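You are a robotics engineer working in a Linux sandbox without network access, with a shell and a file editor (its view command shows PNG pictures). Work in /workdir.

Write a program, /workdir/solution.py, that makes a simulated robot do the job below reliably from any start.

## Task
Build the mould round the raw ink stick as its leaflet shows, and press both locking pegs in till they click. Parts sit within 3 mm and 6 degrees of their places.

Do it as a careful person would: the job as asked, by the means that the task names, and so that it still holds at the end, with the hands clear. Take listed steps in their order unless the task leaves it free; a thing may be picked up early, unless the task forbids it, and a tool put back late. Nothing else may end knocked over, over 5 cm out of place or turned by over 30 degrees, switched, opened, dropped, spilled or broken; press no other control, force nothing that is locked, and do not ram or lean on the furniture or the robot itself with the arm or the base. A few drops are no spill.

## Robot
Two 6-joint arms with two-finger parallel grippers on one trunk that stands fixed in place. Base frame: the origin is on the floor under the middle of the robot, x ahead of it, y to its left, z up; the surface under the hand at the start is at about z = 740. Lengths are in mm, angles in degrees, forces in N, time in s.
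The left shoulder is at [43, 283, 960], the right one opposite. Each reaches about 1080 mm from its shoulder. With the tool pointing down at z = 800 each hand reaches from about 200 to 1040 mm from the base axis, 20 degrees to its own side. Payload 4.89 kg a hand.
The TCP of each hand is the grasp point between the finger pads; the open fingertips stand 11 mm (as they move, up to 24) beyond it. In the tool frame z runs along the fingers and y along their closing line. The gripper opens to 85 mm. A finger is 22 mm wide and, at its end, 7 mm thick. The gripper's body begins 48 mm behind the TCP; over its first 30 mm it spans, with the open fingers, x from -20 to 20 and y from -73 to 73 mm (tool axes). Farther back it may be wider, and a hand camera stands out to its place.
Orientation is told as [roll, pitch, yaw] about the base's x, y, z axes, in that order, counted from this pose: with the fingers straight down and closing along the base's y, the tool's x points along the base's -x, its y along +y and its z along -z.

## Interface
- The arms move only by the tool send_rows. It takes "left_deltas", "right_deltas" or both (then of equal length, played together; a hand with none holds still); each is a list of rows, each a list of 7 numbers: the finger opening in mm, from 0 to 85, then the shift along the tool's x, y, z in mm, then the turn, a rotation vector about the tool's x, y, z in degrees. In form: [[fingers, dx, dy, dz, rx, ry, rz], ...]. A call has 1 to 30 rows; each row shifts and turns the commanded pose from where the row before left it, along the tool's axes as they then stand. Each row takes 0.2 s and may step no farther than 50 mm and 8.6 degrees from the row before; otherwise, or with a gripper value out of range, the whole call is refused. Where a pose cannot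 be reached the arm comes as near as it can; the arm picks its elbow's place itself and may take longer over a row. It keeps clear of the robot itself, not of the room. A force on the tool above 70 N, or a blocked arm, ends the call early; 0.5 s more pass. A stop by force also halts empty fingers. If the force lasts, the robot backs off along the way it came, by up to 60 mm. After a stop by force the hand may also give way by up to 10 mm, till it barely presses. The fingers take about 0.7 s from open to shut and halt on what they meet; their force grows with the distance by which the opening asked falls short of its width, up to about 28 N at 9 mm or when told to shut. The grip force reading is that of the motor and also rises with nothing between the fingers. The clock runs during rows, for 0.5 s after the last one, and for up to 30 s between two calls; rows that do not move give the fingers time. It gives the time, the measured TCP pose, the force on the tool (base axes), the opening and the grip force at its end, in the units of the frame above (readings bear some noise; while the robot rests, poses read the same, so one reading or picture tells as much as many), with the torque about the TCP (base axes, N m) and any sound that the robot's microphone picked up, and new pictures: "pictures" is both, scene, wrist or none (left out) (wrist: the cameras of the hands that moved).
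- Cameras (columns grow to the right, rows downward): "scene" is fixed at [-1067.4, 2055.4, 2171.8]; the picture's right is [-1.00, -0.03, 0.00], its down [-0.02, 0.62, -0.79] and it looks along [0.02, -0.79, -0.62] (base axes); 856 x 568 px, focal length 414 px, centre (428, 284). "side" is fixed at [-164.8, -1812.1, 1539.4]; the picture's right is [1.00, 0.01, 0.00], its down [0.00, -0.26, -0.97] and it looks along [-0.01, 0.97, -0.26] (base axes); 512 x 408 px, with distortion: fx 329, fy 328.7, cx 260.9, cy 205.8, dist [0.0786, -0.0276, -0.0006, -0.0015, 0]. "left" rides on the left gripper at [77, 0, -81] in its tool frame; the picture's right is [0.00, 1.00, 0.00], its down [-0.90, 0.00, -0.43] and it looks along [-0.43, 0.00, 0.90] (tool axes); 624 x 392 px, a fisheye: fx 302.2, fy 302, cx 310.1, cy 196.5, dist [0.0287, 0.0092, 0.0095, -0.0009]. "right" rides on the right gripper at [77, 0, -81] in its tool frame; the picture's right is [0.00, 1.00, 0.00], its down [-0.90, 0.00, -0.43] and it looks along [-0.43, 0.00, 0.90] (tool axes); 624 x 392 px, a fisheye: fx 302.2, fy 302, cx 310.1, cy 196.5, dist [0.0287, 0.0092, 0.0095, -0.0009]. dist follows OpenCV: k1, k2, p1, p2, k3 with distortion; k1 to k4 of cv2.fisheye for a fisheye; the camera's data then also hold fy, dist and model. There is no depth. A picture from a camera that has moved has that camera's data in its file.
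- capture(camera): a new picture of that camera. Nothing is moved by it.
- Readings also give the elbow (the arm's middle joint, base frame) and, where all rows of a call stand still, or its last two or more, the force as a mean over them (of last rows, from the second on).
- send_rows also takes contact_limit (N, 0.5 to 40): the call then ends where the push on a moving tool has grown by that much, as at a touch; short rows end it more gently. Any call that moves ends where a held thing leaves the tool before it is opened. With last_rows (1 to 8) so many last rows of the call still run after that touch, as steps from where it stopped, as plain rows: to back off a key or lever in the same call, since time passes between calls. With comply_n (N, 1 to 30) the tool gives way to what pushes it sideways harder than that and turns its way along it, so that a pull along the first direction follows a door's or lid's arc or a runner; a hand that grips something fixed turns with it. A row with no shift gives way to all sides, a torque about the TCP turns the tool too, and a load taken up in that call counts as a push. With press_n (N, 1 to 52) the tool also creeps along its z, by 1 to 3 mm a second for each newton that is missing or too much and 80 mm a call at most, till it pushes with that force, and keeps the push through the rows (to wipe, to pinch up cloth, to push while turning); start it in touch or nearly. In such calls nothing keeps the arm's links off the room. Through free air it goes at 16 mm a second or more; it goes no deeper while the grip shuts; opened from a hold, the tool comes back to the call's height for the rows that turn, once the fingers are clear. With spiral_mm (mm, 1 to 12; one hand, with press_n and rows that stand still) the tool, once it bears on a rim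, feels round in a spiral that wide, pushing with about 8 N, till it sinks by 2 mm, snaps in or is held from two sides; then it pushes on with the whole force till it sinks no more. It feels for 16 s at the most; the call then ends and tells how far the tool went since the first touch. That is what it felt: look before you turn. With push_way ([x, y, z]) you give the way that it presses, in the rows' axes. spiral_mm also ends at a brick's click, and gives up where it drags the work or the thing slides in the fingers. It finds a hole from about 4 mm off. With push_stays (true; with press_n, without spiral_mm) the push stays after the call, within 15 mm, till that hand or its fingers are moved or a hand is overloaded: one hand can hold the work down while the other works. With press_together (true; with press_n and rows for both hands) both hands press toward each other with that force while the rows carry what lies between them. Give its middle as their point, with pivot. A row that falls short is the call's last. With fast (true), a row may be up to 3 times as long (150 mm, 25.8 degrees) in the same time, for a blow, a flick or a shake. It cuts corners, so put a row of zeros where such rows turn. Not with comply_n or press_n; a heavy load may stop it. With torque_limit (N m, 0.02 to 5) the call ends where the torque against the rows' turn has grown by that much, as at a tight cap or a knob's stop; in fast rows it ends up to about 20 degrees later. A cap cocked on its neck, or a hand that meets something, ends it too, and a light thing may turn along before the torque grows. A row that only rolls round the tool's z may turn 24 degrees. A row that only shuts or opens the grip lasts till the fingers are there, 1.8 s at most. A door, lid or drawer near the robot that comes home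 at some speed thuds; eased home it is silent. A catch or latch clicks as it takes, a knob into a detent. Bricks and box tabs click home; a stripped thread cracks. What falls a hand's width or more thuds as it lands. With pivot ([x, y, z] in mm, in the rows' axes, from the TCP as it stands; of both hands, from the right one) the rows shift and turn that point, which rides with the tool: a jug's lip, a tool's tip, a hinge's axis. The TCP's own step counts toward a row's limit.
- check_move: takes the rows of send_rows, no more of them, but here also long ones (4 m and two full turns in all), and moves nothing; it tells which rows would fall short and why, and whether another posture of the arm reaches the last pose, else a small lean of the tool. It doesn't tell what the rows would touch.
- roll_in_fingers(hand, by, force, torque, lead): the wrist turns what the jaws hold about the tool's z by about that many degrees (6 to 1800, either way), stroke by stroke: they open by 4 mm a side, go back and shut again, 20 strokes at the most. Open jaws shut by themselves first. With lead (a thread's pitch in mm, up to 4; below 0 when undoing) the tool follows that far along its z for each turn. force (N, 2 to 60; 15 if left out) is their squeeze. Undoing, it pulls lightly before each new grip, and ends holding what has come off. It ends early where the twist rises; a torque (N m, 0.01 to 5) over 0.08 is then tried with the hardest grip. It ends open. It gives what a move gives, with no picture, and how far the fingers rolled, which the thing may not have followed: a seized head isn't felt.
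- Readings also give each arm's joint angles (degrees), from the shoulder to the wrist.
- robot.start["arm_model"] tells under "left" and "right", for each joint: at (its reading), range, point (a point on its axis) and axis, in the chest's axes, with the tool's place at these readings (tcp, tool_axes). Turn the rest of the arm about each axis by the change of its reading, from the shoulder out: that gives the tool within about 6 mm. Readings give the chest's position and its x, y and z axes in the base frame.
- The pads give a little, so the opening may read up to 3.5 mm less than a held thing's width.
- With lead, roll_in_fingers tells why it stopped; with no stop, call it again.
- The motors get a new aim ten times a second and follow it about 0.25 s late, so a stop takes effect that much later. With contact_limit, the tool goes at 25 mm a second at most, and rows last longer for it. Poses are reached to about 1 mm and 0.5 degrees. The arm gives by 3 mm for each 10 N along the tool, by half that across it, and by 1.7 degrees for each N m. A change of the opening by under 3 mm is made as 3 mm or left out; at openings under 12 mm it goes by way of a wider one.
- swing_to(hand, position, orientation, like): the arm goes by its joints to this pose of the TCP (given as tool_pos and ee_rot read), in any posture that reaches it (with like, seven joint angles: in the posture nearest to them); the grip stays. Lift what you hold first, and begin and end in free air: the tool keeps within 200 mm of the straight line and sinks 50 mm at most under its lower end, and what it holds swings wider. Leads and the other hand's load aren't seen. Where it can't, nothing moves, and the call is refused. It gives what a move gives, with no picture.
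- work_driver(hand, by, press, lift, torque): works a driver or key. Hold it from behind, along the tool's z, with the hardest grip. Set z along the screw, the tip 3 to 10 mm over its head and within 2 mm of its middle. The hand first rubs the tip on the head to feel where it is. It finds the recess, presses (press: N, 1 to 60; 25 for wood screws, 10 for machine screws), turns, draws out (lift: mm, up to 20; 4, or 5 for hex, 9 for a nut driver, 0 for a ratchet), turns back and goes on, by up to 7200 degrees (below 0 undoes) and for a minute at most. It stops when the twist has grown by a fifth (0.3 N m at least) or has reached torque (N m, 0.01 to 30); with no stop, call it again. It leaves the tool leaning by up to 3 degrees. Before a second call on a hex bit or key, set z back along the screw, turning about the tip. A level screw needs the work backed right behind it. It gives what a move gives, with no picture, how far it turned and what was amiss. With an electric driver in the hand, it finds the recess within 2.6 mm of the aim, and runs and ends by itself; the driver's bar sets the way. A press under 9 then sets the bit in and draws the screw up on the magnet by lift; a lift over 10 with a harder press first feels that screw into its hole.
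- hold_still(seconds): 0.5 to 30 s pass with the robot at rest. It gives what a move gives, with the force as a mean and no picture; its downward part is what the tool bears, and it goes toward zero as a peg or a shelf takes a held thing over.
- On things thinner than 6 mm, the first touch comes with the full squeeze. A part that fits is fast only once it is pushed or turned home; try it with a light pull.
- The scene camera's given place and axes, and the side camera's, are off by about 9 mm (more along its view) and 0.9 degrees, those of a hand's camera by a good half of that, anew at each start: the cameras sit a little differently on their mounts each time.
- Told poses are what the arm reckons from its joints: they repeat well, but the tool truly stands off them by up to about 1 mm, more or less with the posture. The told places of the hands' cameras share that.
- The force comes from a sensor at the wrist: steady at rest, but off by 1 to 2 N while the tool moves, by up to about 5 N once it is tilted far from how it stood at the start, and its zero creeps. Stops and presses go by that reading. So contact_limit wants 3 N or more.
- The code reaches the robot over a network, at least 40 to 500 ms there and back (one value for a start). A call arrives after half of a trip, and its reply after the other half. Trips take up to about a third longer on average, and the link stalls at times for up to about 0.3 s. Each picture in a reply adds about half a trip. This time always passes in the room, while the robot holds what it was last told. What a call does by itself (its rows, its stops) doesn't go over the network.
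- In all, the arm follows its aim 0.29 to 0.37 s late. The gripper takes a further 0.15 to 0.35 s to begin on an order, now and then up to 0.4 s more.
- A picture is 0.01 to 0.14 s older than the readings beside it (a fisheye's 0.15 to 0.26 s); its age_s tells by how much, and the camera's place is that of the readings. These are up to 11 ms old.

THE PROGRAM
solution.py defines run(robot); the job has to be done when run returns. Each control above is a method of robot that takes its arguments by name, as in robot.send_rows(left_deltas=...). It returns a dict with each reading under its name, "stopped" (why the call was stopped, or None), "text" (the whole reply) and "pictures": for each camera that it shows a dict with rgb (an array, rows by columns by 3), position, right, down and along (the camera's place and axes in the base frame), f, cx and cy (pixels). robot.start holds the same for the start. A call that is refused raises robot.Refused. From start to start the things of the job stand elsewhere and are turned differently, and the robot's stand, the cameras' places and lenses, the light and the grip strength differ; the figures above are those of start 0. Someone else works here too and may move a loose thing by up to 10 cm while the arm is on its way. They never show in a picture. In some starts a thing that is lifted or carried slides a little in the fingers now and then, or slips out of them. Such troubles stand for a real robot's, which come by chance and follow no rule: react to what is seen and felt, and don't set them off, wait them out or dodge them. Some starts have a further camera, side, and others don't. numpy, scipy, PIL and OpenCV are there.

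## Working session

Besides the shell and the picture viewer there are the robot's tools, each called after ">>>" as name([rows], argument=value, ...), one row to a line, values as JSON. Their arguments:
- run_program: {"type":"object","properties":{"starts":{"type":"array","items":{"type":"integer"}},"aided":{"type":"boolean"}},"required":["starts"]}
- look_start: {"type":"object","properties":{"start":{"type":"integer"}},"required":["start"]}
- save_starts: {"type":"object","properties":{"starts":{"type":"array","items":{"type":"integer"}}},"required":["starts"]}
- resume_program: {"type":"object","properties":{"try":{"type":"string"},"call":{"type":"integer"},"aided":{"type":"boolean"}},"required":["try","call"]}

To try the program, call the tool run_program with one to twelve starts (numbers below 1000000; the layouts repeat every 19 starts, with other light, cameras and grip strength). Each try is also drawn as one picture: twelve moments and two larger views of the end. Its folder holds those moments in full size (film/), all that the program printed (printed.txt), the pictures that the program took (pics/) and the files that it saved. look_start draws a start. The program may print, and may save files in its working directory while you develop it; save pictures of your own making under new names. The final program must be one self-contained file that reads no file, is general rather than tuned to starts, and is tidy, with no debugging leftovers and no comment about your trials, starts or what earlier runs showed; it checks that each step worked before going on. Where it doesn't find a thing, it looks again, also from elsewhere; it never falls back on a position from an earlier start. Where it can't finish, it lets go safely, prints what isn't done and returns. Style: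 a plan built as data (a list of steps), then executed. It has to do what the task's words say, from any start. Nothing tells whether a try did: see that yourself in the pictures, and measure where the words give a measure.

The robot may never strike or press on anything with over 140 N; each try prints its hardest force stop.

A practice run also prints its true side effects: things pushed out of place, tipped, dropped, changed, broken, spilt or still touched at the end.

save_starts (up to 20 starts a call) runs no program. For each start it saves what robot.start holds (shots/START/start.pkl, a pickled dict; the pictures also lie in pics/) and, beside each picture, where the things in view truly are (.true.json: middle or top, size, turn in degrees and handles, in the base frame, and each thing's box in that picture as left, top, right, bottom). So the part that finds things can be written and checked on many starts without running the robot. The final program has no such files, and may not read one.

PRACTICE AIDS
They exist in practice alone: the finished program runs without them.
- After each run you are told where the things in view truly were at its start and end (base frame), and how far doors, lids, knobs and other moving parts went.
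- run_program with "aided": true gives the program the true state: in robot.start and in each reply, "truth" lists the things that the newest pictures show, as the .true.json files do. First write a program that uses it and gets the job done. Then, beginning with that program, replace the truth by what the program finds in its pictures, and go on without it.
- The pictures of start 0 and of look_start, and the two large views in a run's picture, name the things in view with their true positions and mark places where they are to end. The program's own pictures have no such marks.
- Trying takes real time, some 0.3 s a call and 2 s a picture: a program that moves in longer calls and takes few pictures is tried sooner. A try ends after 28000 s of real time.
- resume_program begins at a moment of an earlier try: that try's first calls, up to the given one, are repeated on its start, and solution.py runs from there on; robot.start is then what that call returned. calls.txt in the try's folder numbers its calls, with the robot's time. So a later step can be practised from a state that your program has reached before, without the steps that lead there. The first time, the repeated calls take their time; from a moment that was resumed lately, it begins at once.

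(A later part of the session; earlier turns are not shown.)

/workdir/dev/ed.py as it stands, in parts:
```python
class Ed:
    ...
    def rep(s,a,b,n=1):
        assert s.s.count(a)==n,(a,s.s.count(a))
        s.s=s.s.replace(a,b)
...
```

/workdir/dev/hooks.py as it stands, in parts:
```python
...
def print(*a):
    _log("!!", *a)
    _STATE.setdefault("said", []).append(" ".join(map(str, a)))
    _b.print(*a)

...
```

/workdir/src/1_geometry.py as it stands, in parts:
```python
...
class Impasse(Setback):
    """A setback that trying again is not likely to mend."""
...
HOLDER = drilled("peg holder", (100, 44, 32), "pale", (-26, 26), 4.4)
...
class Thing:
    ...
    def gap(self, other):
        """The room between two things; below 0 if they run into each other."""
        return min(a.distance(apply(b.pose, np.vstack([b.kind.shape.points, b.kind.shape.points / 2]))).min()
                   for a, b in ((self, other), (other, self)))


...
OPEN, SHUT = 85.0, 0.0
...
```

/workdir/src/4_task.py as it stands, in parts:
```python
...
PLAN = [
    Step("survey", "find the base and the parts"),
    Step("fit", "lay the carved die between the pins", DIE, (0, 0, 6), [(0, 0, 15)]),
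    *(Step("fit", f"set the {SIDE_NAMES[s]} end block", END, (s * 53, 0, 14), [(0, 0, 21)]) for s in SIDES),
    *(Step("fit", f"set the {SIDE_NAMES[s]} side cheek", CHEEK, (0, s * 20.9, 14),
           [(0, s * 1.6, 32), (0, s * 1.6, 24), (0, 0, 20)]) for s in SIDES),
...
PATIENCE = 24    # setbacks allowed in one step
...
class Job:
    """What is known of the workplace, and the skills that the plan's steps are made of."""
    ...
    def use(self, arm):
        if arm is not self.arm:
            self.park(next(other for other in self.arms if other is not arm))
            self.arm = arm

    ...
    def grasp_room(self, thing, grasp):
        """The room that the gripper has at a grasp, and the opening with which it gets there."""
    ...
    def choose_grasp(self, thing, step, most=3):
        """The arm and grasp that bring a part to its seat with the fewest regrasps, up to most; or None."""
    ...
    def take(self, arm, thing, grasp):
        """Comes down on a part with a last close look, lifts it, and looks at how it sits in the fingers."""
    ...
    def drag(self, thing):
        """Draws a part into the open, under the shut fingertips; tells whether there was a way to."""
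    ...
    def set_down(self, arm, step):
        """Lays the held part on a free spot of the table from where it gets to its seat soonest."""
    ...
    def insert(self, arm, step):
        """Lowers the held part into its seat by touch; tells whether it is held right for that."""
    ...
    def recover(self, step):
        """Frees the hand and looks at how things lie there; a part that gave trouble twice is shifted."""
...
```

```bash
cd /workdir && sed -n 1,330p src/4_task.py
```

```text
# ---------------------------------------------------------------- the plan

@dataclass(eq=False)
class Step:
    action: str    # the method of Job that does it
    name: str
    kind: Kind = None
    seat: tuple = ()    # the part's middle in the base's frame
    way_in: tuple = ()    # the places that it passes, from the seat; the first is clear of the mould
    drop: float = 0.0    # how far over its seat the fingers have to let it go
    nudge: float = 1.0    # how far aside it is tried where it does not go in


SIDE_NAMES = {-1: "first", 1: "second"}
PLAN = [
    Step("survey", "find the base and the parts"),
    Step("fit", "lay the carved die between the pins", DIE, (0, 0, 6), [(0, 0, 15)]),
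    *(Step("fit", f"set the {SIDE_NAMES[s]} end block", END, (s * 53, 0, 14), [(0, 0, 21)]) for s in SIDES),
    *(Step("fit", f"set the {SIDE_NAMES[s]} side cheek", CHEEK, (0, s * 20.9, 14),
           [(0, s * 1.6, 32), (0, s * 1.6, 24), (0, 0, 20)]) for s in SIDES),
    Step("fit", "put in the ink stick", INK, (0, 0, 18), [(0, 0, 21)], drop=12),
    Step("fit", "put in the pressing block", RED, (0, 0, 33), [(0, 0, 9)]),
    Step("fit", "lay the yoke on the posts", YOKE, (0, 0, 49), [(0, 0, 12)]),
    *(step for s in SIDES for step in (
        Step("fit", f"stick the {SIDE_NAMES[s]} peg in", PEG, (s * POST_AT, 0, 51), [(0, 0, 31)], drop=10, nudge=2.5),
        Step("press", f"press the {SIDE_NAMES[s]} peg home", PEG, (s * POST_AT, 0, 51)))),
    Step("inspect", "check the finished mould"),
]

PATIENCE = 24    # setbacks allowed in one step
SEEN, GLIMPSED = 0.6, 0.4    # the scores from which a thing counts as seen, and as worth a closer look
EASY = 12.0    # degrees that a joint must have left
CARRY = 885.0    # the TCP's height on the way
PARKED = (380, 520, 1000)
SURVEY = [(560, 200, 1060, 0), (700, 230, 1040, 0)]    # x, y to the arm's own side, z, yaw
SEARCH = [(620, 0, 1040, 0), (640, 380, 1040, 0), (760, 100, 1040, 80), (760, 300, 1040, -80)]
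# Views of a place: the hand's angles and the camera's distance.
BASE_VIEWS = [((0, 0, 0), 290), ((0, 0, 90), 200), ((0, 0, -90), 200), ((0, 0, 0), 190), ((0, -30, 0), 230),
              ((0, -25, 55), 220), ((0, -25, -55), 220)]
ROUND_VIEWS = [((0, 20, 0), 260), ((0, -15, 110), 240), ((0, -20, 30), 240), ((0, -20, -30), 240),
               ((0, -15, -110), 240)]
NUDGES = [(0, 0), (0, 0), (1, 0), (-1, 0), (2, 0), (-2, 0), (0, 1), (0, -1)]    # along the pads and across them
# Ways for a part to slide down in the fingers: how far aside and swung as well, and how doubtful that is.
SLIDES = [(0, 0, 0.08), (10, 0, 0.18), (10, 20, 0.25)]


def seat_poses(step, base):
    """All poses of a part that count as sitting in its seat."""
    seat = base @ frame(step.seat, (0, 90 * (step.kind is PEG), 0))
    return [seat @ turn for turn in step.kind.symmetries]


def sits(step, pose, base):
    """Whether a part is in its seat; a peg may still stand proud of it."""
    seat = min(seat_poses(step, base), key=lambda seat: askew(seat, pose))
    shift, proud = pose[:3, 3] - seat[:3, 3], step.drop * (step.kind is PEG)
    sway = norm(step.kind.shape.corners @ (pose - seat)[:3, :3].T, axis=1).max()
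    return norm(shift[:2]) < 2.8 and -2.5 < shift[2] < 2.5 + proud and sway < 4 + proud / 5


def carried(hand):
    return raised(hand, max(30.0, CARRY - hand[2, 3]))


def way_out(hand):
    """The most upward direction in which the fingers slide along what lies between them."""
    way = np.array([0, 0, 1]) - hand[2, 1] * hand[:3, 1]
    return way / norm(way)


def footprint(points):
    """A map of the table with 1 under the hull of these points."""
    cells = ((points[:, :2] - GRID_CORNER) / GRID).round().astype(np.int32)
    return cv2.fillConvexPoly(np.zeros(table_grid(TABLE).shape[:2], np.uint8), cv2.convexHull(cells[:, ::-1].copy()), 1)


def on_grid(layer, points):
    """A map's values under these points."""
    index = ((points[:, :2] - GRID_CORNER) / GRID).round().astype(int).clip(0, np.subtract(layer.shape, 1))
    return layer[index[:, 0], index[:, 1]]


class Job:
    """What is known of the workplace, and the skills that the plan's steps are made of."""

    def __init__(self, robot):
        self.arms = [Arm(robot, side) for side in ("left", "right")]
        self.arm = self.arms[1]    # the arm at work; the other one is parked
        self.leaflets = []
        self.loose = []    # things that lie upright on the table
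        self.fallen = []    # parts that lie in any other way
        self.missing = []    # things that are gone from where they last were
        self.seated = {}    # by step, with poses in the base's frame
        self.bare = np.zeros(table_grid(TABLE).shape[:2], np.uint8)    # a map of where the table was last seen bare
        self.outside = None    # a map of the distance from the area that the job's things took up at first
        self.target = None    # the thing that the fingers are about to take
        self.failed_grasps = []
        self.troublesome = []    # parts as they lay when they gave a setback
        self.done = set()

    # ------------------------------------------------------------ moving among the things

    def mould(self, base):
        return [Thing(BASE, base)] + [Thing(part.kind, base @ part.pose) for part in self.seated.values()]

    def fixtures(self, arm):
        return self.leaflets + (self.mould(arm.base) if arm.base is not None else [])

    def things(self, arm, without=None):
        pins = [Thing(PINS, arm.base)] if arm.base is not None else []
        return [thing for thing in self.fixtures(arm) + pins + self.fallen + self.loose if thing is not without]

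    def forget(self, thing):
        self.loose, self.fallen = ([other for other in things if other is not thing]
                                   for things in (self.loose, self.fallen))

    def ease(self, arm, *poses):
        """Degrees that the arm's joints have left at these poses; below 0 where it cannot or must not go."""
        plays, wrists = zip(*map(arm.chain.reach, poses))
        return min(plays) if clearance(self.leaflets, np.vstack(wrists), 100) > 80 else -1

    def use(self, arm):
        if arm is not self.arm:
            self.park(next(other for other in self.arms if other is not arm))
            self.arm = arm

    def park(self, arm):
        self.travel(arm, frame(np.multiply(PARKED, (1, arm.sign, 1))))

    def travel(self, arm, pose):
        """Goes to a pose over what is in the way, a part as low as that allows; drawn back from the leaflets."""
        start, goal = arm.aim, arm.chain.waypoint(pose)
        if norm(goal[:2] - start[:2]) < 15 and norm(goal[3:] - start[3:]) < 15:
            return arm.follow([goal], step=15)
        skin, things, routes = gripper_skin(arm.span if arm.held else arm.asked)[::3], self.things(arm), []
        if arm.held:
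            skin = np.vstack([skin, apply(arm.held.pose, arm.held.kind.shape.points)])
        pace, floor = (25, TABLE + 18) if arm.held else (40, TABLE + 80)
        low_things = [thing for thing in things if thing.kind is not LEAFLET]
        for extra, back in itertools.product(range(0, 250, 40), (1000, 800, 720, 640, 560)):
            corners = [start, *(np.r_[min(end[0], back), end[1:]] for end in (start, goal)), goal]
            route = np.array([point for a, b in zip(corners, corners[1:]) for point in between(a, b, pace, 8)])
            for point in route:
                while clearance(low_things, apply(posed(point), skin), floor=floor + extra) < 18:
                    point[2] += 6
            route[:, 2] = maximum_filter1d(route[:, 2], 3)
            room = clearance(self.leaflets, np.vstack([apply(posed(point), skin) for point in route]))
            routes.append((room - 100 * sum(self.ease(arm, posed(point)) < 4 for point in route[::2]), route))
            if routes[-1][0] > 6:
                break
        route = best(routes)
        up = between(start, np.r_[start[:2], max(start[2], route[0][2]), start[3:]], 15, 8)
        arm.follow([*up, *route, route[-1], *between(route[-1], goal, 15, 8)], step=pace + 1)

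    # ------------------------------------------------------------ looking

    def look_from(self, arm, pose):
        self.use(arm)
        arm.asked = OPEN
        self.travel(arm, pose)
        return arm.look()

    def look_over(self, arm, x, y, z, yaw):
        return self.look_from(arm, frame((x, y * arm.sign, z), (0, 0, yaw)))

    def viewpoints(self, arm, target, ways):
        """Poses with the target in the middle of the picture, or as near to that as there is reach and room."""
        inward = (arm.chain.points[0] - target) * (1, 1, 0)
        poses = []
        for rpy, distance in ways:
            centred = frame(target, rpy) @ frame((77 - 0.43 * distance, 0, 0.9 * distance - 81))
            for shift, height in itertools.product(range(0, 100, 15), (0, 30)):
                pose = raised(moved(centred, shift * inward / norm(inward)), height)
                if (clearance(self.things(arm), apply(pose, gripper_skin(OPEN))) > 18
                        and self.ease(arm, pose) > EASY):
                    poses.append(pose)
                    break
        return poses

    def look_round(self, target):
        """Views of a place from all sides, by the arm that gets most of them."""
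        poses = {arm: self.viewpoints(arm, target, ROUND_VIEWS) for arm in self.arms}
        arm = max(self.arms, key=lambda arm: (len(poses[arm]), arm is self.arm))
        return [self.look_from(arm, pose) for pose in poses[arm]]

    def take_stock(self, arm, view):
        """Puts what a view shows of the loose things in place of what was known of that area."""
        fixed, before = self.fixtures(arm) + self.fallen, self.loose
        found = [thing for kind in LOOSE_KINDS for thing in detect(view, kind, others=fixed) if thing.score > SEEN
                 and min(other.distance([thing.pose[:3, 3]])[0] for other in fixed) > 0]
        for thing in before:
            _, colour, in_sight = agreement(view, thing.kind, thing.pose, fixed)
            if in_sight < 0.95 or colour > 0.5:
                found.append(thing if in_sight < 0.95 else Thing(thing.kind, thing.pose, SEEN))
        self.loose = distinct(found)
        self.missing += [thing for thing in before if not any(thing.is_at(other) for other in self.loose)]
        cells = table_grid(TABLE)
        pixels = view.project(cells)
        steep = view.shows(pixels) & (norm(cells - view.eye, axis=2) < 1.5 * (view.eye[2] - TABLE))
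        self.bare[steep] = view.likeness("table", pixels)[steep] > 0.5

    def calibrate_camera(self, arm, rough):
        views = [self.look_from(arm, pose) for pose in self.viewpoints(arm, rough, BASE_VIEWS)]
        sightings = {view: base.pose for view, base in zip(views, map(sight_base, views)) if base.score > 0.5}
        if len(sightings) < 3:
            raise Setback("the base was not seen well enough")
        correction, base = calibrate(list(sightings), list(sightings.values()))
        for view in sightings:
            view.remount(arm.mount @ correction)
        if np.median([agreement(view, BASE, base)[0] for view in sightings]) < 0.6:
            raise Setback("the views of the base do not agree")
        arm.mount = arm.mount @ correction
        arm.base = base if base[1, 0] > 0 else base @ frame(rpy=(0, 0, 180))

    def review(self, views):
        """Checks the seated parts that show; one that is found out of its seat has to be fitted again."""
        base = self.arm.base
        for step in list(self.seated):
            part = self.seated.pop(step)
            pose, others = base @ part.pose, self.things(self.arm)
            if np.mean([agreement(view, part.kind, pose, others)[2] for view in views]) > 0.3:
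                seen = measure_freely(views, part.kind, pose, others, (2, 1, 0.5))
                if seen.score < SEEN or not sits(step, seen.pose, base):
                    seen = locate(views, part.kind, pose[:3, 3], others, [pose])
                if seen.score > SEEN and not sits(step, seen.pose, base):
                    self.fallen.append(seen)
                    self.done -= {other for other in PLAN if other.seat == step.seat}
                    continue
            self.seated[step] = part

    def hunt(self, lost):
        """Seeks a missing part from all sides around where it last was, however it may have fallen."""
        kind, centre = lost.kind, np.r_[lost.pose[:2, 3], TABLE + 20]
        views = self.look_round(centre)
        self.forget(lost)
        arm, known = self.arm, self.loose
        if len(views) > 2:
            self.take_stock(arm, views[0])
            self.loose = [thing for thing in self.loose if thing.kind is not kind
                          or norm(thing.pose[:2, 3] - centre[:2]) > 130 or any(map(thing.is_at, known))]
            seats = [raised(seat_poses(step, arm.base)[0], step.drop * (kind is PEG))
                     for step in PLAN if step.kind is kind and step.action == "fit" and step not in self.seated]
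            found = locate(views, kind, centre, self.things(arm), seats)
            if found.score > GLIMPSED:
                self.note(found)
            if norm(centre - arm.base[:3, 3]) < 160:
                self.review(views)
        self.missing.remove(lost)

    def note(self, thing):
        """Lists a part as loose if it lies upright on the table, else as fallen."""
        pose = min((thing.pose @ turn for turn in thing.kind.symmetries), key=tilt)
        height = TABLE + thing.kind.size[2] / 2
        if tilt(pose) < 9 and abs(pose[2, 3] - height) < 2:
            self.loose.append(Thing(thing.kind, frame((*pose[:2, 3], height), (0, 0, angles(pose)[2])), thing.score))
        else:
            self.fallen.append(Thing(thing.kind, pose, thing.score))

    def find(self, kind, near=None):
        """The free parts of this kind; where none is known, it is sought, at last all over the table."""
        places = list(itertools.product(self.arms, SURVEY + SEARCH))
        centres = [self.arm.base] + [frame((x, y, 0)) for x in (760, 560) for y in (-330, -110, 110, 330)]
        while True:
            fallen, loose, missing = ([thing for thing in things if thing.kind is kind]
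                                      for things in (self.fallen, self.loose, self.missing))
            if fallen or loose:
                return fallen + sorted(loose, key=lambda thing: -thing.score if near is None else apart(thing.pose, near))
            if missing:
                self.hunt(missing[-1])
            elif places:
                arm, place = places.pop(0)
                self.take_stock(arm, self.look_over(arm, *place))
            elif centres:
                self.missing.append(Thing(kind, centres.pop(0)))
            else:
                raise Impasse(f"no {kind.name} was found")

    def measure_held(self, arm, view):
        """Finds how the part sits in the fingers now, where it may have slid or swung."""
        hand, kind = arm.pose, arm.held.kind
        axes, pivot = hand[:3, :3], hand @ frame((0, 0, -15))
        stayed = fit_pose([view], kind, hand @ arm.held.pose, (0.3, 0.5, 0.15, 0.2, 0.15, 0.3), (1, 0.5, 0.5), axes=axes)
        choices = [(agreement(view, kind, stayed)[0], stayed)]
        for aside, swung, doubt in SLIDES:
            slides = [inv(stayed) @ pivot @ frame((x, 0, z), (0, swing, 0)) @ inv(pivot) @ stayed for x, z, swing
                      in itertools.product(range(-aside, aside + 1), range(-10, 1), range(-swung, swung + 1, 2))]
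            slid = fit_pose([view], kind, slide_onto_edges(view, kind, stayed, slides),
                            (0.1 + aside / 5, 0.2, 2, 0.2, 0.15 + swung / 10, 0.2), (1, 0.5, 0.5), axes=axes)
            rise = (inv(pivot) @ slid @ inv(stayed) @ pivot)[2, 3]
            doubt += 0.1 * max(0, rise - 0.5) + 0.1 * (kind is PEG)
            choices.append((agreement(view, kind, slid)[0] - doubt, slid))
        arm.held.pose = inv(hand) @ best(choices)

    def measure_base(self, arm, view):
        """The base's pose as the arm reckons it in its present posture."""
        others = self.mould(arm.base)[1:] + self.fallen + self.loose
        if arm.held:
            others.append(arm.load)
        return fit_pose([view], BASE, arm.base, (1, 1, 0.2, 0.05, 0.05, 0.3), (1.5, 0.8, 0.5), others)

    # ------------------------------------------------------------ picking up and putting down

    def seating(self, arm, step, held, base):
        """The easiest pose of the hand that brings a part, held like this, to its seat; or None."""
        skin, choices = gripper_skin(step.kind.size[1] + 6), []
        for seat in seat_poses(step, base):
            hand = raised(seat, step.drop) @ inv(held)
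            if tilt(hand) < (60 if step.kind is PEG else 22) and clearance(self.things(arm), apply(hand, skin)) > 0.3:
                ease = self.ease(arm, hand, carried(hand))
                nearness = askew(hand, arm.pose) < 10 and arm.held is not None
                if ease > EASY - 4 * nearness:
                    choices.append((min(ease, 45) + 100 * nearness - abs(angles(hand)[2]) / 10, hand))
        return best(choices)

    def grasp_room(self, thing, grasp):
        """The room that the gripper has at a grasp, and the opening with which it gets there."""
        hand = thing.pose @ grasp.pose
        if apply(hand, gripper_skin(grasp.width))[:, 2].min() > TABLE + 1.2:
            for margin in (9, 4.5):
                opening = min(OPEN, grasp.width + margin)
                points = apply(hand, gripper_skin(opening))
                points = np.vstack([points, points[::2] + 15 * way_out(hand)])
                room = clearance(self.things(self.arm, without=thing), points, 6)
                if room > 1 and thing.distance(points).min() > 1:
                    return room - (9 - margin), opening
        return None, None

    def trespass(self, hand, opening):
```

```bash
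cd /workdir && sed -n 330,643p src/4_task.py
```

```text
    def trespass(self, hand, opening):
        """How far the gripper reaches out of the job's area where it is low enough to meet other things."""
        body = apply(hand, gripper_skin(opening))
        return on_grid(self.outside, body[body[:, 2] < TABLE + 60]).max(initial=50) - 50

    def choose_grasp(self, thing, step, most=3):
        """The arm and grasp that bring a part to its seat with the fewest regrasps, up to most; or None."""
        rooms = {}
        for moves in range(most + 1):
            choices = []
            for grasp in sorted(grasps(thing.kind)[0], key=lambda grasp: grasp.cost):
                hand = thing.pose @ grasp.pose
                if grasp.moves > moves or tilt(hand) > STEEPEST or len(choices) > 60:
                    continue
                if grasp not in rooms:
                    rooms[grasp] = self.grasp_room(thing, grasp)[0]
                if rooms[grasp] is None:
                    continue
                cost = (grasp.cost - 3 * rooms[grasp] + leaning_cost(hand) + self.trespass(hand, grasp.width)
                        + 15 * sum(apart(hand, other) < 5 and askew(hand, other) < 20 for other in self.failed_grasps))
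                for arm in self.arms:
                    ease = self.ease(arm, hand, carried(hand))
                    if ease > EASY:
                        choices.append((cost - min(ease, 40) / 5 - 2 * (arm is self.arm), arm, grasp))
            for _, arm, grasp in sorted(choices, key=lambda choice: choice[0]):
                if moves or self.seating(arm, step, inv(grasp.pose), arm.base) is not None:
                    return arm, grasp
        return None

    def pick(self, step):
        """Takes up a part for this step, after a fresh look from above; returns the arm that holds it."""
        things, looked = self.find(step.kind), None
        for _ in range(6):
            for thing in things:
                if choice := self.choose_grasp(thing, step):
                    break
            else:
                self.target = things[0]
                raise Setback(f"the fingers cannot get round the {step.kind.name}")
            arm, grasp = choice
            if thing in self.fallen or (looked and thing.is_at(looked) and arm is self.arm):
                self.take(arm, thing, grasp)
                return arm
            self.take_stock(arm, self.look_from(arm, carried(thing.pose @ grasp.pose)))
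            things, looked = self.find(step.kind, near=thing.pose), thing
        raise Setback(f"the {step.kind.name} was not found where it had been seen")

    def take(self, arm, thing, grasp):
        """Comes down on a part with a last close look, lifts it, and looks at how it sits in the fingers."""
        kind, hand = thing.kind, thing.pose @ grasp.pose
        way, least = way_out(hand), 0.35 if thing in self.fallen else 0.7
        self.use(arm)
        arm.asked = self.grasp_room(thing, grasp)[1]
        self.travel(arm, moved(hand, 30 * way))
        self.target = thing
        self.failed_grasps.append(hand)
        view, others = arm.look(), self.things(arm, without=thing)
        seen = measure(view, kind, thing.pose, others, (3, 3, 0.3, 0.1, 0.1, 4))
        if (seen.score < least or apart(seen.pose, thing.pose) > 4
                or kind is DIE and is_turned_over([view], seen, others)):
            raise Setback(f"the {kind.name} does not lie as it did")
        arm.move(moved(seen.pose @ grasp.pose, 22 * way))
        if arm.feel([-22 * way], limit=7, step=2):
            raise Setback(f"the fingers met something at the {kind.name}")
        arm.grip(SHUT)
        if not -4.5 < arm.opening - grasp.width < 1.5:
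            raise Setback(f"the fingers missed the {kind.name}")
        self.failed_grasps.pop()
        self.forget(thing)
        self.target = None
        offset = (inv(arm.pose) @ seen.pose)[:3, 3] - inv(grasp.pose)[:3, 3]
        arm.held, arm.span = Thing(kind, moved(inv(grasp.pose), offset * (1, 0, 1))), arm.opening
        self.bare |= cv2.dilate(footprint(apply(thing.pose, kind.shape.corners)), np.ones((21, 21), np.uint8))
        arm.move(moved(posed(arm.aim), 20 * way), step=6)
        self.measure_held(arm, arm.look())

    def drag(self, thing):
        """Draws a part into the open, under the shut fingertips; tells whether there was a way to."""
        others = self.things(self.arm, without=thing)
        body, top = apply(raised(thing.pose, 2), thing.kind.shape.points), apply(thing.pose, thing.kind.bulk)
        while thing.distance([top])[0] < 0:
            top[2] += 1
        choices = []
        for heading in range(0, 360, 30):
            way = apply(frame(rpy=(0, 0, heading)), (35, 0, 0))
            rooms = np.array([np.min([other.distance(body + share * way) for other in others], axis=0)
                              for share in (0, 0.2, 0.5, 1)])
            if rooms.min() < min(0, rooms[0].min() - 1) or on_grid(self.outside, body + way).max() > 80:
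                continue
            for arm, pitch, yaw in itertools.product(self.arms, (0, -20, 20), range(0, 360, 45)):
                hand = frame(top, (0, pitch, yaw)) @ frame((0, 0, tip_length(SHUT)))
                skin = apply(hand, gripper_skin(SHUT))
                if (clearance(others, np.vstack([skin, skin + way / 2, skin + way])) > 2
                        and self.ease(arm, hand, moved(hand, way), carried(hand)) > EASY):
                    choices.append((rooms[-1].clip(max=40).mean() - abs(pitch) / 10, (arm, hand, way)))
        if thing.score < SEEN or not choices:
            return False
        arm, hand, way = best(choices)
        self.use(arm)
        arm.asked, self.target, self.troublesome = SHUT, thing, []
        self.travel(arm, raised(hand, 25))
        if arm.feel([(0, 0, -31)], limit=4):
            arm.feel([(0, 0, -2.5), way - (0, 0, 2.5)], limit=20, step=2)
        return True

    def let_go(self, arm):
        """Opens the fingers a little and draws them up, clear of what they held."""
        thing = arm.load if arm.held and not arm.has_lost_hold else self.target
        arm.held = None
        if arm.asked == SHUT:
            arm.grip(min(OPEN, max(arm.opening, 0) + 8))
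        height = max(CARRY - 25, thing.top + 40 if thing else 0) - arm.aim[2]
        if height > 0:
            arm.lift(height)

    def free_table(self, arm):
        """A map of the distance to the nearest thing, known or not, and to the border of the job's area."""
        free = cv2.morphologyEx(self.bare, cv2.MORPH_CLOSE, np.ones((5, 5), np.uint8)) & (self.outside < 25)
        for thing in self.things(arm):
            free &= 1 - footprint(apply(thing.pose, thing.kind.shape.corners))
        return cv2.distanceTransform(np.pad(free, 1), cv2.DIST_L2, 3)[1:-1, 1:-1] * GRID

    def placings(self, arm):
        """Poses in which the held part can be laid on the table, with the regrasps left; the best first."""
        kind, grasp = arm.held.kind, inv(arm.held.pose)
        free, skin, to_go = self.free_table(arm), gripper_skin(min(OPEN, arm.span + 8)), grasps(kind)[1]
        spots = table_grid(TABLE)[::15, ::15].reshape(-1, 3)
        spots = spots[on_grid(free, spots) > 25]
        merits = np.minimum(on_grid(free, spots), 110) - 0.2 * norm(spots - apply(arm.base, (0, 160, 0)), axis=1)
        for k in sorted(to_go, key=lambda k: (to_go[k], tilt(ATTITUDES[k] @ grasp))):
            resting = raised(ATTITUDES[k], kind.half_height(ATTITUDES[k]))
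            if tilt(resting @ grasp) > STEEPEST + 5 or apply(resting @ grasp, gripper_skin(arm.span))[:, 2].min() < -3:
                continue
            for spot, yaw in itertools.product(spots[np.argsort(-merits)], range(0, 360, 30)):
                thing = Thing(kind, frame(spot, (0, 0, yaw)) @ resting)
                hand = thing.pose @ grasp
                if (on_grid(free, apply(thing.pose, kind.shape.points)).min() > 15 and not self.trespass(hand, arm.span)
                        and clearance(self.things(arm), apply(hand, skin), floor=0) > 8
                        and self.ease(arm, hand, carried(hand)) > 1.5 * EASY):
                    yield thing, to_go[k]

    def set_down(self, arm, step):
        """Lays the held part on a free spot of the table from where it gets to its seat soonest."""
        placings = list(itertools.islice(self.placings(arm), 30))
        if not placings:
            raise Impasse(f"there is no room to lay the {arm.held.kind.name} down")
        thing = next((thing for thing, moves in placings if self.choose_grasp(thing, step, moves)), placings[0][0])
        self.travel(arm, raised(thing.pose @ inv(arm.held.pose), 35))
        self.measure_held(arm, arm.look())
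        arm.move(raised(thing.pose @ inv(arm.held.pose), 20))
        arm.feel([(0, 0, -22)], limit=5)
        self.let_go(arm)
        self.note(thing)

    def line_up(self, arm, step, nudge):
        """Brings the held part over the way in by sight; returns the hand's pose for the seat, and the base."""
        base = arm.base
        for looks in range(4):
            hand = self.seating(arm, step, arm.held.pose, base)
            if hand is None:
                return None, base
            aside = nudge @ [np.cross(hand[:3, 1], (0, 0, 1)), hand[:3, 1]]
            entry = raised(moved(hand, base[:3, :3] @ step.way_in[0] + aside), -step.drop)
            if not looks:
                self.travel(arm, raised(entry, 16))
            elif apart(entry, arm.pose) < 0.9 and askew(entry, arm.pose) < 0.5:
                break
            else:
                arm.approach(entry)
            view = arm.look()
            self.measure_held(arm, view)
            base = self.measure_base(arm, view)
        return hand, base

    def insert(self, arm, step):
        """Lowers the held part into its seat by touch; tells whether it is held right for that."""
        for nudge in NUDGES:
            hand, base = self.line_up(arm, step, np.multiply(nudge, step.nudge))
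            if hand is None:
                return False
            way = np.array([*step.way_in[1:], (0, 0, step.drop - 1.5)]) - step.way_in[0]
            arm.feel(way @ base[:3, :3].T, limit=10)
            if arm.pose[2, 3] - hand[2, 3] < (step.way_in[-1][2] - step.drop) / 4:
                return True
            arm.lift(step.way_in[0][2] + 5)
        raise Setback(f"the {step.kind.name} does not go in")

    # ------------------------------------------------------------ the plan's actions

    def survey(self, _):
        """Finds the base and the leaflets, calibrates both cameras, and takes stock of the parts."""
        views = {arm: [self.look_over(arm, *place) for place in SURVEY] for arm in self.arms}
        every_view = sum(views.values(), [])
        base = max(map(sight_base, every_view), key=lambda thing: thing.score)
        for arm, place in itertools.product(self.arms, SEARCH):
            if base.score < 0.5:
                base = sight_base(self.look_over(arm, *place))
        if base.score < 0.5:
            raise Impasse("the mould's base was not found")
        self.leaflets = spot_leaflets(every_view, base.pose)
        for arm in reversed(self.arms):
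            self.calibrate_camera(arm, np.r_[base.pose[:2, 3], TABLE + 35])
            for view in views[arm]:
                view.remount(arm.mount)
        self.leaflets = spot_leaflets(every_view, self.arm.base)
        for arm in self.arms:
            for view in views[arm]:
                self.take_stock(arm, view)
        corners = [apply(thing.pose, thing.kind.shape.corners) for thing in self.loose + self.mould(self.arm.base)]
        self.outside = cv2.distanceTransform(1 - footprint(np.vstack(corners)), cv2.DIST_L2, 3) * GRID

    def fit(self, step):
        """Brings a part to its seat, by way of the table where it has to be taken anew."""
        thing = next((thing for thing in self.find(step.kind) if sits(step, thing.pose, self.arm.base)), None)
        if thing:
            self.forget(thing)
        else:
            for _ in range(4):
                if self.insert(self.pick(step), step):
                    break
                self.set_down(self.arm, step)
            else:
                raise Setback(f"the {step.kind.name} was not taken the right way")
            self.let_go(self.arm)
        arm, seat = self.arm, raised(seat_poses(step, np.eye(4))[0], step.drop * (step.kind is PEG))
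        view = arm.look()
        base = self.measure_base(arm, view)
        seen = measure(view, step.kind, base @ seat, self.mould(base), (1, 1, 2, 1, 1, 2), (2, 1, 0.5, 0.5))
        self.seated[step] = Thing(step.kind, seat)
        if seen.score < GLIMPSED or not sits(step, seen.pose, base):
            self.review(self.look_round(arm.base[:3, 3]))
        if step not in self.seated:
            raise Setback(f"the {step.kind.name} did not stay in its seat")

    def press(self, step):
        """Pushes a peg home with the shut fingertips."""
        top = np.add(step.seat, (0, 0, PEG.size[0] / 2 + tip_length(SHUT)))
        ways = [(arm, arm.base @ frame(top, (0, 0, yaw))) for arm in self.arms for yaw in (-90, 0, 180)]
        arm, hand = max(ways, key=lambda way: (min(self.ease(way[0], way[1], carried(way[1])), EASY), way[0] is self.arm))
        self.use(arm)
        arm.asked = SHUT
        self.travel(arm, raised(hand, 24))
        for _ in range(2):
            arm.feel([(0, 0, -26)], limit=4)
            arm.feel([(0, 0, -27)], limit=38, step=0.9)
            height, clicked = arm.pose[2, 3] - hand[2, 3], "snap" in arm.heard or "click" in arm.heard
            arm.move(raised(hand, 24), step=8)
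            if clicked:
                break
        if abs(height) > 3:
            raise Setback("the peg did not go home")
        for fitted, part in self.seated.items():
            if fitted.seat == step.seat:
                part.pose = seat_poses(fitted, np.eye(4))[0]

    def inspect(self, _):
        self.review(self.look_round(self.arm.base[:3, 3]))
        if len(self.seated) < sum(step.action == "fit" for step in PLAN):
            raise Setback("a part has left its seat")

    # ------------------------------------------------------------ after a setback, and at the end

    def recover(self, step):
        """Frees the hand and looks at how things lie there; a part that gave trouble twice is shifted."""
        arm = self.arm
        if step.kind is None:
            return
        lost = arm.load if arm.held else self.target or Thing(step.kind, arm.pose)
        self.missing.append(lost)
        if arm.held and not arm.has_lost_hold:
            self.set_down(arm, step)
        else:
            self.let_go(arm)
        self.target = None
        self.hunt(lost)
        self.troublesome.append(lost)
        if any(sum(map(thing.is_at, self.troublesome)) > 1 and self.drag(thing) for thing in self.fallen + self.loose):
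            self.recover(step)

    def withdraw(self, step):
        """Lays down what is still held, if need be where it is, and takes the hand out of the way."""
        arm, mishaps = self.arm, suppress(Setback, self.arm.robot.Refused)
        with mishaps:
            if arm.held and not arm.has_lost_hold:
                self.set_down(arm, step)
        with mishaps:
            if arm.held and not arm.has_lost_hold:
                arm.feel([(0, 0, TABLE - arm.aim[2])], limit=5, step=3)
        with mishaps:
            self.let_go(arm)
        with mishaps:
            self.park(arm)


def run(robot):
    job = Job(robot)
    patience, step, set_back = dict.fromkeys(PLAN, PATIENCE), None, False
    while to_do := [step for step in PLAN if step not in job.done]:
        step = step if set_back else to_do[0]
        if patience[step] <= 0:
            print("Not done:", "; ".join(left.name for left in to_do))
            break
        try:
            if set_back:
                job.recover(step)
            else:
                getattr(job, step.action)(step)
                job.done.add(step)
            set_back = False
        except (Setback, robot.Refused) as setback:
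            print(f"{step.name}: {setback}")
            patience[step] -= PATIENCE // 3 if isinstance(setback, Impasse) else 1
            set_back = True
    job.withdraw(step)
```

```bash
cd /workdir && cat dev/hooks.py dev/lg.sh dev/ed.py dev/ends.py; ls dev; df -h /workdir | tail -1
```

```text
# ---------------------------------------------------------------- development hooks
import pickle, time as _time, builtins as _b, sys as _sys, random as _random
_N = [0]
_STATE = {}
_SABOTAGE = @SAB@
_MAXDROPS = @MAXD@

def _log(*a):
    with open("log.txt", "a") as f:
        _b.print(*a, file=f)

def print(*a):
    _log("!!", *a)
    _STATE.setdefault("said", []).append(" ".join(map(str, a)))
    _b.print(*a)

def _fmt(x):
    if isinstance(x, np.ndarray) and x.shape == (4, 4):
        return str(spelled(x).round(1).tolist())
    if isinstance(x, Thing):
        return f"{x.kind.name}:{x.score:.2f}@{_fmt(x.pose)}"
    if isinstance(x, (Step, Kind)):
        return x.name
    if isinstance(x, Grasp):
        return f"grasp(w{x.width} m{x.moves} c{x.cost:.0f} {_fmt(x.pose)})"
    if isinstance(x, Arm):
        return x.side
    if isinstance(x, (list, tuple)):
        return "[" + ", ".join(_fmt(v) for v in x) + "]"
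    if isinstance(x, View):
        return f"view{x.number}"
    if isinstance(x, np.ndarray):
        return str(x.round(1).tolist())
    if isinstance(x, float):
        return f"{x:.2f}"
    return str(x)

def _wrap(cls, name, after=None, before=False):
    inner = getattr(cls, name)
    def outer(self, *a, **k):
        if before:
            _log(f"> {name} {_fmt(a)}")
        r = inner(self, *a, **k)
        if after:
            after(self, r, *a, **k)
        return r
    setattr(cls, name, outer)

def _truth(reply):
    t = reply.get("truth")
    return [] if not t else t["things"] if isinstance(t, dict) else t

def _look2(self):
    reply = self.robot.capture(camera=self.side)
    picture = reply["pictures"][self.side]
    view = View(picture, self.pose, self.opening, self.mount)
    view.number = _N[0]; _N[0] += 1
    view.truth = _truth(reply)
    meta = dict(picture={k: v for k, v in picture.items() if k != "rgb"}, hand=self.pose, opening=self.opening, mount=self.mount, absolute=True, side=self.side, base=self.base,
                held=None if not self.held else (self.held.kind.name, self.held.pose), truth=view.truth)
    job = _STATE.get("job")
    meta["loose"] = [(t.kind.name, t.pose) for t in job.loose + job.fallen]
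    meta["seated"] = [(t.kind.name, t.pose) for t in job.seated.values()]
    meta["leaflets"] = [t.pose for t in job.leaflets]
    meta["png"] = cv2.imencode(".png", picture["rgb"][:, :, ::-1])[1]
    pickle.dump(meta, open(f"v{view.number:03d}.pkl", "wb"))
    _log(f"  view{view.number} t={self.reply['time']} {self.side} {_fmt(self.pose)} open {self.opening}")
    if self.held and view.truth:
        near = min(view.truth, key=lambda t: norm(np.array(t["centre"]) - (self.pose @ self.held.pose)[:3, 3]))
        _log("  TRUE in hand", near["name"], apply(inv(self.pose), near["centre"]).round(1), near["yaw"], near["tilt"])
    return view
Arm.look = _look2

def _sent(self, r, waypoints, **k):
    sound = [line for line in self.heard.split("\n") if line.startswith("heard")]
    if r or k or sound:
        _log(f"  send t={self.reply['time']} {k} -> {str(r)[:70]} {sound} at {_fmt(self.pose)} aimz {self.aim[2]:.1f} F {self.reply[self.side + '_wrist_force']} open {self.opening}")
_wrap(Arm, "send", _sent)
_wrap(Arm, "grip", lambda s, r, o: _log(f"  grip {o:.1f} -> {s.opening} force {s.reply[s.side + '_grasp_force']}"))
_wrap(Arm, "approach", lambda s, r, p: _log(f"  approach miss {_fmt(inv(p) @ s.pose)}"))
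def _init(s, r, robot):
    _STATE.update(job=s, dice=_random.Random(int(robot.start["left_tool_pos"][0] * 10)), drops=0)
_wrap(Job, "__init__", _init)
_wrap(Job, "take_stock", lambda s, r, *a: _log("  stock", [f"{t.kind.name}:{t.score:.2f}@{spelled(t.pose)[[0, 1, 5]].round().tolist()}" for t in s.loose]))
_wrap(Job, "survey", lambda s, r, *a: _log("  leaflets", _fmt(s.leaflets)))
_follow = Arm.follow
def _follow2(self, waypoints, step=35.0):
    start, doubt = self.aim, np.sqrt(np.diag(self.doubt))
    try:
        return _follow(self, waypoints, step)
    except Setback as e:
        _log("  FOLLOW", e, "from", _fmt(start), "to", _fmt(waypoints[-1]), "at", _fmt(self.pose), "doubt", doubt.round(2).tolist(), "joints", self.reply[self.side + "_joint angles"], "F", self.reply[self.side + "_wrist_force"], self.reply["stopped"])
        raise
Arm.follow = _follow2
_wrap(Job, "calibrate_camera", lambda s, r, arm, *a: _log("  calibrated", arm.side, _fmt(arm.mount), _fmt(arm.base)))
_wrap(Job, "measure_held", lambda s, r, arm, *a: _log("  held", _fmt(arm.held)))
_wrap(Job, "take", lambda s, r, arm, t, g: _log("  taken", _fmt(arm.held)), before=True)
_wrap(Job, "measure_base", lambda s, r, arm, *a: _log("  base", _fmt(inv(arm.base) @ r)))
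for _name in ("fit", "press", "set_down", "recover", "line_up", "hunt", "note", "review", "inspect", "drag"):
    if hasattr(Job, _name):
        _wrap(Job, _name, before=True)
_best = best
def best(choices):
    if _sys._getframe(1).f_code.co_name == "measure_held":
        hand = _STATE["job"].arm.pose
        _log("  hyp", [f"{m:.2f} {_fmt(inv(hand) @ p)}" for m, p in choices])
    return _best(choices)
_measure = measure
def measure(view, kind, guess, *a, **k):
    r = _measure(view, kind, guess, *a, **k)
    if _sys._getframe(1).f_code.co_name not in ("<listcomp>", "detect", "sight_base"):
        _log(f"  measure {_sys._getframe(1).f_code.co_name} {_fmt(r)} from {_fmt(guess)}")
    return r
_freely = measure_freely
def measure_freely(views, kind, guess, *a, **k):
    r = _freely(views, kind, guess, *a, **k)
    if _sys._getframe(1).f_code.co_name == "review":
        _log(f"  reviewed {_fmt(r)} from {_fmt(guess)}")
    return r
_locate = locate
def locate(views, kind, centre, others, *a):
    t0 = _time.time()
    r = _locate(views, kind, centre, others, *a)
    pickle.dump(dict(views=[v.number for v in views], kind=kind.name, centre=centre, others=[(t.kind.name, t.pose) for t in others], found=(r.score, r.pose)),
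                open(f"loc{views[0].number:03d}_{kind.name[:3]}{len(others)}.pkl", "wb"))
    true = {(t["name"], tuple(t["centre"]), t["yaw"], t["tilt"]) for v in views for t in v.truth if kind.name.split()[-1] in t["name"] and kind.name.split()[0] in t["name"]}
    _log(f"  located {_fmt(r)} in {_fmt(views)} ({_time.time() - t0:.0f}s) TRUE {[t[1:] for t in true]}")
    return r

if _SABOTAGE:
    _travel = Job.travel
    def _travel2(self, arm, pose):
        dice = _STATE["dice"]
        if arm.held and _STATE["drops"] < _MAXDROPS and dice.random() < _SABOTAGE:
            _STATE["drops"] += 1
            share = dice.choice([0, 1, dice.random(), dice.random(), dice.uniform(0.7, 1)])
            point = arm.aim + share * (arm.chain.waypoint(pose) - arm.aim)
            point[2] = max(point[2], CARRY)
            _travel(self, arm, posed(point))
            tip = posed(arm.aim) @ frame(rpy=(dice.gauss(0, 8), dice.gauss(0, 5), 0))
            arm.move(tip)
            held, arm.held = arm.held, None
            arm.grip(min(OPEN, arm.span + 6)); arm.grip(SHUT)
            arm.held = held
            _log("  SABOTAGE at", _fmt(arm.pose), round(share, 2))
            raise Setback(f"test drop of the {held.kind.name}")
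        return _travel(self, arm, pose)
    Job.travel = _travel2
#!/bin/bash
# lg.sh run_start [extra exclusion]
grep -v "  stock\|  sight\|  base\|  approach\|  view\|  grip\|  calibrated\|  leaflets${2:+\\|$2}" /workdir/runs/$1/log.txt | sed -e 's/\.0\([],)]\)/\1/g' -e 's/-0\([],]\)/0\1/g' -e 's/, /,/g' -e "s/'contact_limit': //" -e 's/view//g'
class Ed:
    def __init__(s,p): s.p='/workdir/'+p; s.s=open(s.p).read()
    def __enter__(s): return s.rep
    def rep(s,a,b,n=1):
        assert s.s.count(a)==n,(a,s.s.count(a))
        s.s=s.s.replace(a,b)
    def __exit__(s,t,v,tb):
        if t is None: open(s.p,'w').write(s.s)
import sys, glob, pickle, cv2, numpy as np
sys.path.insert(0,'/workdir')
tiles=[]
for run in sys.argv[1:]:
    fs=sorted(glob.glob(f'/workdir/runs/{run}/v*.pkl'))
    row=[]
    for f in (fs[-5], fs[-3]):
        m=pickle.load(open(f,'rb'))
        im=cv2.imdecode(m['png'],1)
        cam=m['hand']@m['mount']; p=np.linalg.inv(cam)@np.r_[m['base'][:3,3]+(0,0,25),1]
        r=np.hypot(p[0],p[1]); a=np.arctan2(r,p[2]); u=p[:2]/r*a*m['picture']['f']+(m['picture']['cx'],m['picture']['cy'])
        M=np.array([[1,0,160-u[0]],[0,1,100-u[1]]],float)
        t=cv2.warpAffine(im,M,(320,200))
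        cv2.putText(t,run.split('start')[1],(2,14),0,0.5,(0,0,255),1)
        row.append(t)
    tiles.append(np.hstack(row))
while len(tiles)%2: tiles.append(np.zeros_like(tiles[0]))
cv2.imwrite('/workdir/view/v.png',np.vstack([np.hstack(tiles[i:i+2]) for i in range(0,len(tiles),2)]))
ba0.py
cam0.py
cols.pkl
colstat.py
ed.py
edge0.py
ends.py
exp_drag.py
exp_drag2.py
exp_drop.py
exp_finger.py
exp_leaf.py
explore_old.py
faces.py
fit2.py
fitbase.npy
fitbase.py
hooks.py
layouts.pkl
leafs.py
lg.sh
lib0.py
lib1.py
load.py
mkjob.py
patch.py
src_v1
src_v2
src_v3
src_v4
t_aim.py
t_chain.py
t_detect.py
t_held.py
t_layout.py
t_layouts.py
t_leaf.py
t_loc.py
t_review.py
t_review2.py
t_sight.py
t_size.py
vw.py
/dev/vda        252G  6.7G   75G   9% /
```

```bash
cd /workdir && cp -r src dev/src_v5 && python3 - <<'E'
import sys; sys.path.insert(0,'dev')
from ed import Ed
with Ed('src/4_task.py') as rep:
    rep('''        self.use(arm)
        arm.asked = self.grasp_room(thing, grasp)[1]
''','''        arm.asked = self.grasp_room(thing, grasp)[1]
        self.use(arm)
''')
    rep('''    def forget(self, thing):
''','''    def next_step(self, kind):
        """The step that fits the next part of this kind."""
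        return min((step for step in PLAN if step.kind is kind and step.action == "fit"), key=self.done.__contains__)

    def forget(self, thing):
''')
    rep('''    def set_down(self, arm, step):
        """Lays the held part on a free spot of the table from where it gets to its seat soonest."""
        placings = list(itertools.islice(self.placings(arm), 30))
        if not placings:
            raise Impasse(f"there is no room to lay the {arm.held.kind.name} down")
''','''    def set_down(self, arm):
        """Lays the held part on a free spot of the table from where it gets to its seat soonest."""
        step, placings = self.next_step(arm.held.kind), list(itertools.islice(self.placings(arm), 30))
        if not placings:
            raise Impasse(f"there is no room to lay the {step.kind.name} down")
''')
    rep("self.set_down(self.arm, step)","self.set_down(self.arm)")
    rep("self.set_down(arm, step)","self.set_down(arm)",2)
    rep('''        arm.asked, self.target, self.troublesome = SHUT, thing, []
''','''        arm.asked, self.target = SHUT, thing
''')
    rep('''    def let_go(self, arm):
''','''    def clear_round(self, thing):
        """Lays a part that hems this one in elsewhere; tells whether there was one to take."""
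        for other in sorted(self.fallen + self.loose, key=thing.gap):
            if other is not thing and other.kind is not HOLDER and thing.gap(other) < 25:
                if choice := self.choose_grasp(other, self.next_step(other.kind)):
                    self.take(choice[0], other, choice[1])
                    self.set_down(self.arm)
                    self.target = thing
                    return True
        return False

    def let_go(self, arm):
''')
    rep('''        """Frees the hand and looks at how things lie there; a part that gave trouble twice is shifted."""
''','''        """Frees the hand and looks at how things lie there; a part that gave trouble twice is given room."""
''')
    rep('''        if any(sum(map(thing.is_at, self.troublesome)) > 1 and self.drag(thing) for thing in self.fallen + self.loose):
            self.recover(step)

    def withdraw(self, step):
''','''        for thing in self.fallen + self.loose:
            if sum(map(thing.is_at, self.troublesome)) > 1 and (self.clear_round(thing) or self.drag(thing)):
                self.troublesome = []
                return self.recover(step)

    def withdraw(self):
''')
    rep('''def run(robot):
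    job = Job(robot)
    patience, step, set_back = dict.fromkeys(PLAN, PATIENCE), None, False
    while to_do := [step for step in PLAN if step not in job.done]:
        step = step if set_back else to_do[0]
        if patience[step] <= 0:
            print("Not done:", "; ".join(left.name for left in to_do))
            break
''','''def execute(job, refused):
    """Works through the plan; after a setback it recovers and goes on with the first step not done."""
    patience, step, set_back = dict.fromkeys(PLAN, PATIENCE), None, False
    while to_do := [step for step in PLAN if step not in job.done]:
        step = step if set_back else to_do[0]
        if patience[step] <= 0:
            break
''')
    rep('''        except (Setback, robot.Refused) as setback:''','''        except (Setback, refused) as setback:''')
    rep('''    job.withdraw(step)''','''

def run(robot):
    job = Job(robot)
    try:
        execute(job, robot.Refused)
    finally:
        job.withdraw()
    if left_over := [step.name for step in PLAN if step not in job.done]:
        print("Not done:", "; ".join(left_over))''')
E
sed -i 's/"inspect", "drag")/"inspect", "drag", "clear_round")/' dev/hooks.py
tail -50 src/4_task.py; awk 'length>120{print FILENAME": "FNR": "length}' src/*.py
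```

```text
        self.hunt(lost)
        self.troublesome.append(lost)
        for thing in self.fallen + self.loose:
            if sum(map(thing.is_at, self.troublesome)) > 1 and (self.clear_round(thing) or self.drag(thing)):
                self.troublesome = []
                return self.recover(step)

    def withdraw(self):
        """Lays down what is still held, if need be where it is, and takes the hand out of the way."""
        arm, mishaps = self.arm, suppress(Setback, self.arm.robot.Refused)
        with mishaps:
            if arm.held and not arm.has_lost_hold:
                self.set_down(arm)
        with mishaps:
            if arm.held and not arm.has_lost_hold:
                arm.feel([(0, 0, TABLE - arm.aim[2])], limit=5, step=3)
        with mishaps:
            self.let_go(arm)
        with mishaps:
            self.park(arm)


def execute(job, refused):
    """Works through the plan; after a setback it recovers and goes on with the first step not done."""
    patience, step, set_back = dict.fromkeys(PLAN, PATIENCE), None, False
    while to_do := [step for step in PLAN if step not in job.done]:
        step = step if set_back else to_do[0]
        if patience[step] <= 0:
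            break
        try:
            if set_back:
                job.recover(step)
            else:
                getattr(job, step.action)(step)
                job.done.add(step)
            set_back = False
        except (Setback, refused) as setback:
            print(f"{step.name}: {setback}")
            patience[step] -= PATIENCE // 3 if isinstance(setback, Impasse) else 1
            set_back = True


def run(robot):
    job = Job(robot)
    try:
        execute(job, robot.Refused)
    finally:
        job.withdraw()
    if left_over := [step.name for step in PLAN if step not in job.done]:
        print("Not done:", "; ".join(left_over))
src/2_vision.py: 457: 121
src/4_task.py: 273: 122
src/4_task.py: 288: 121
src/4_task.py: 583: 122
```

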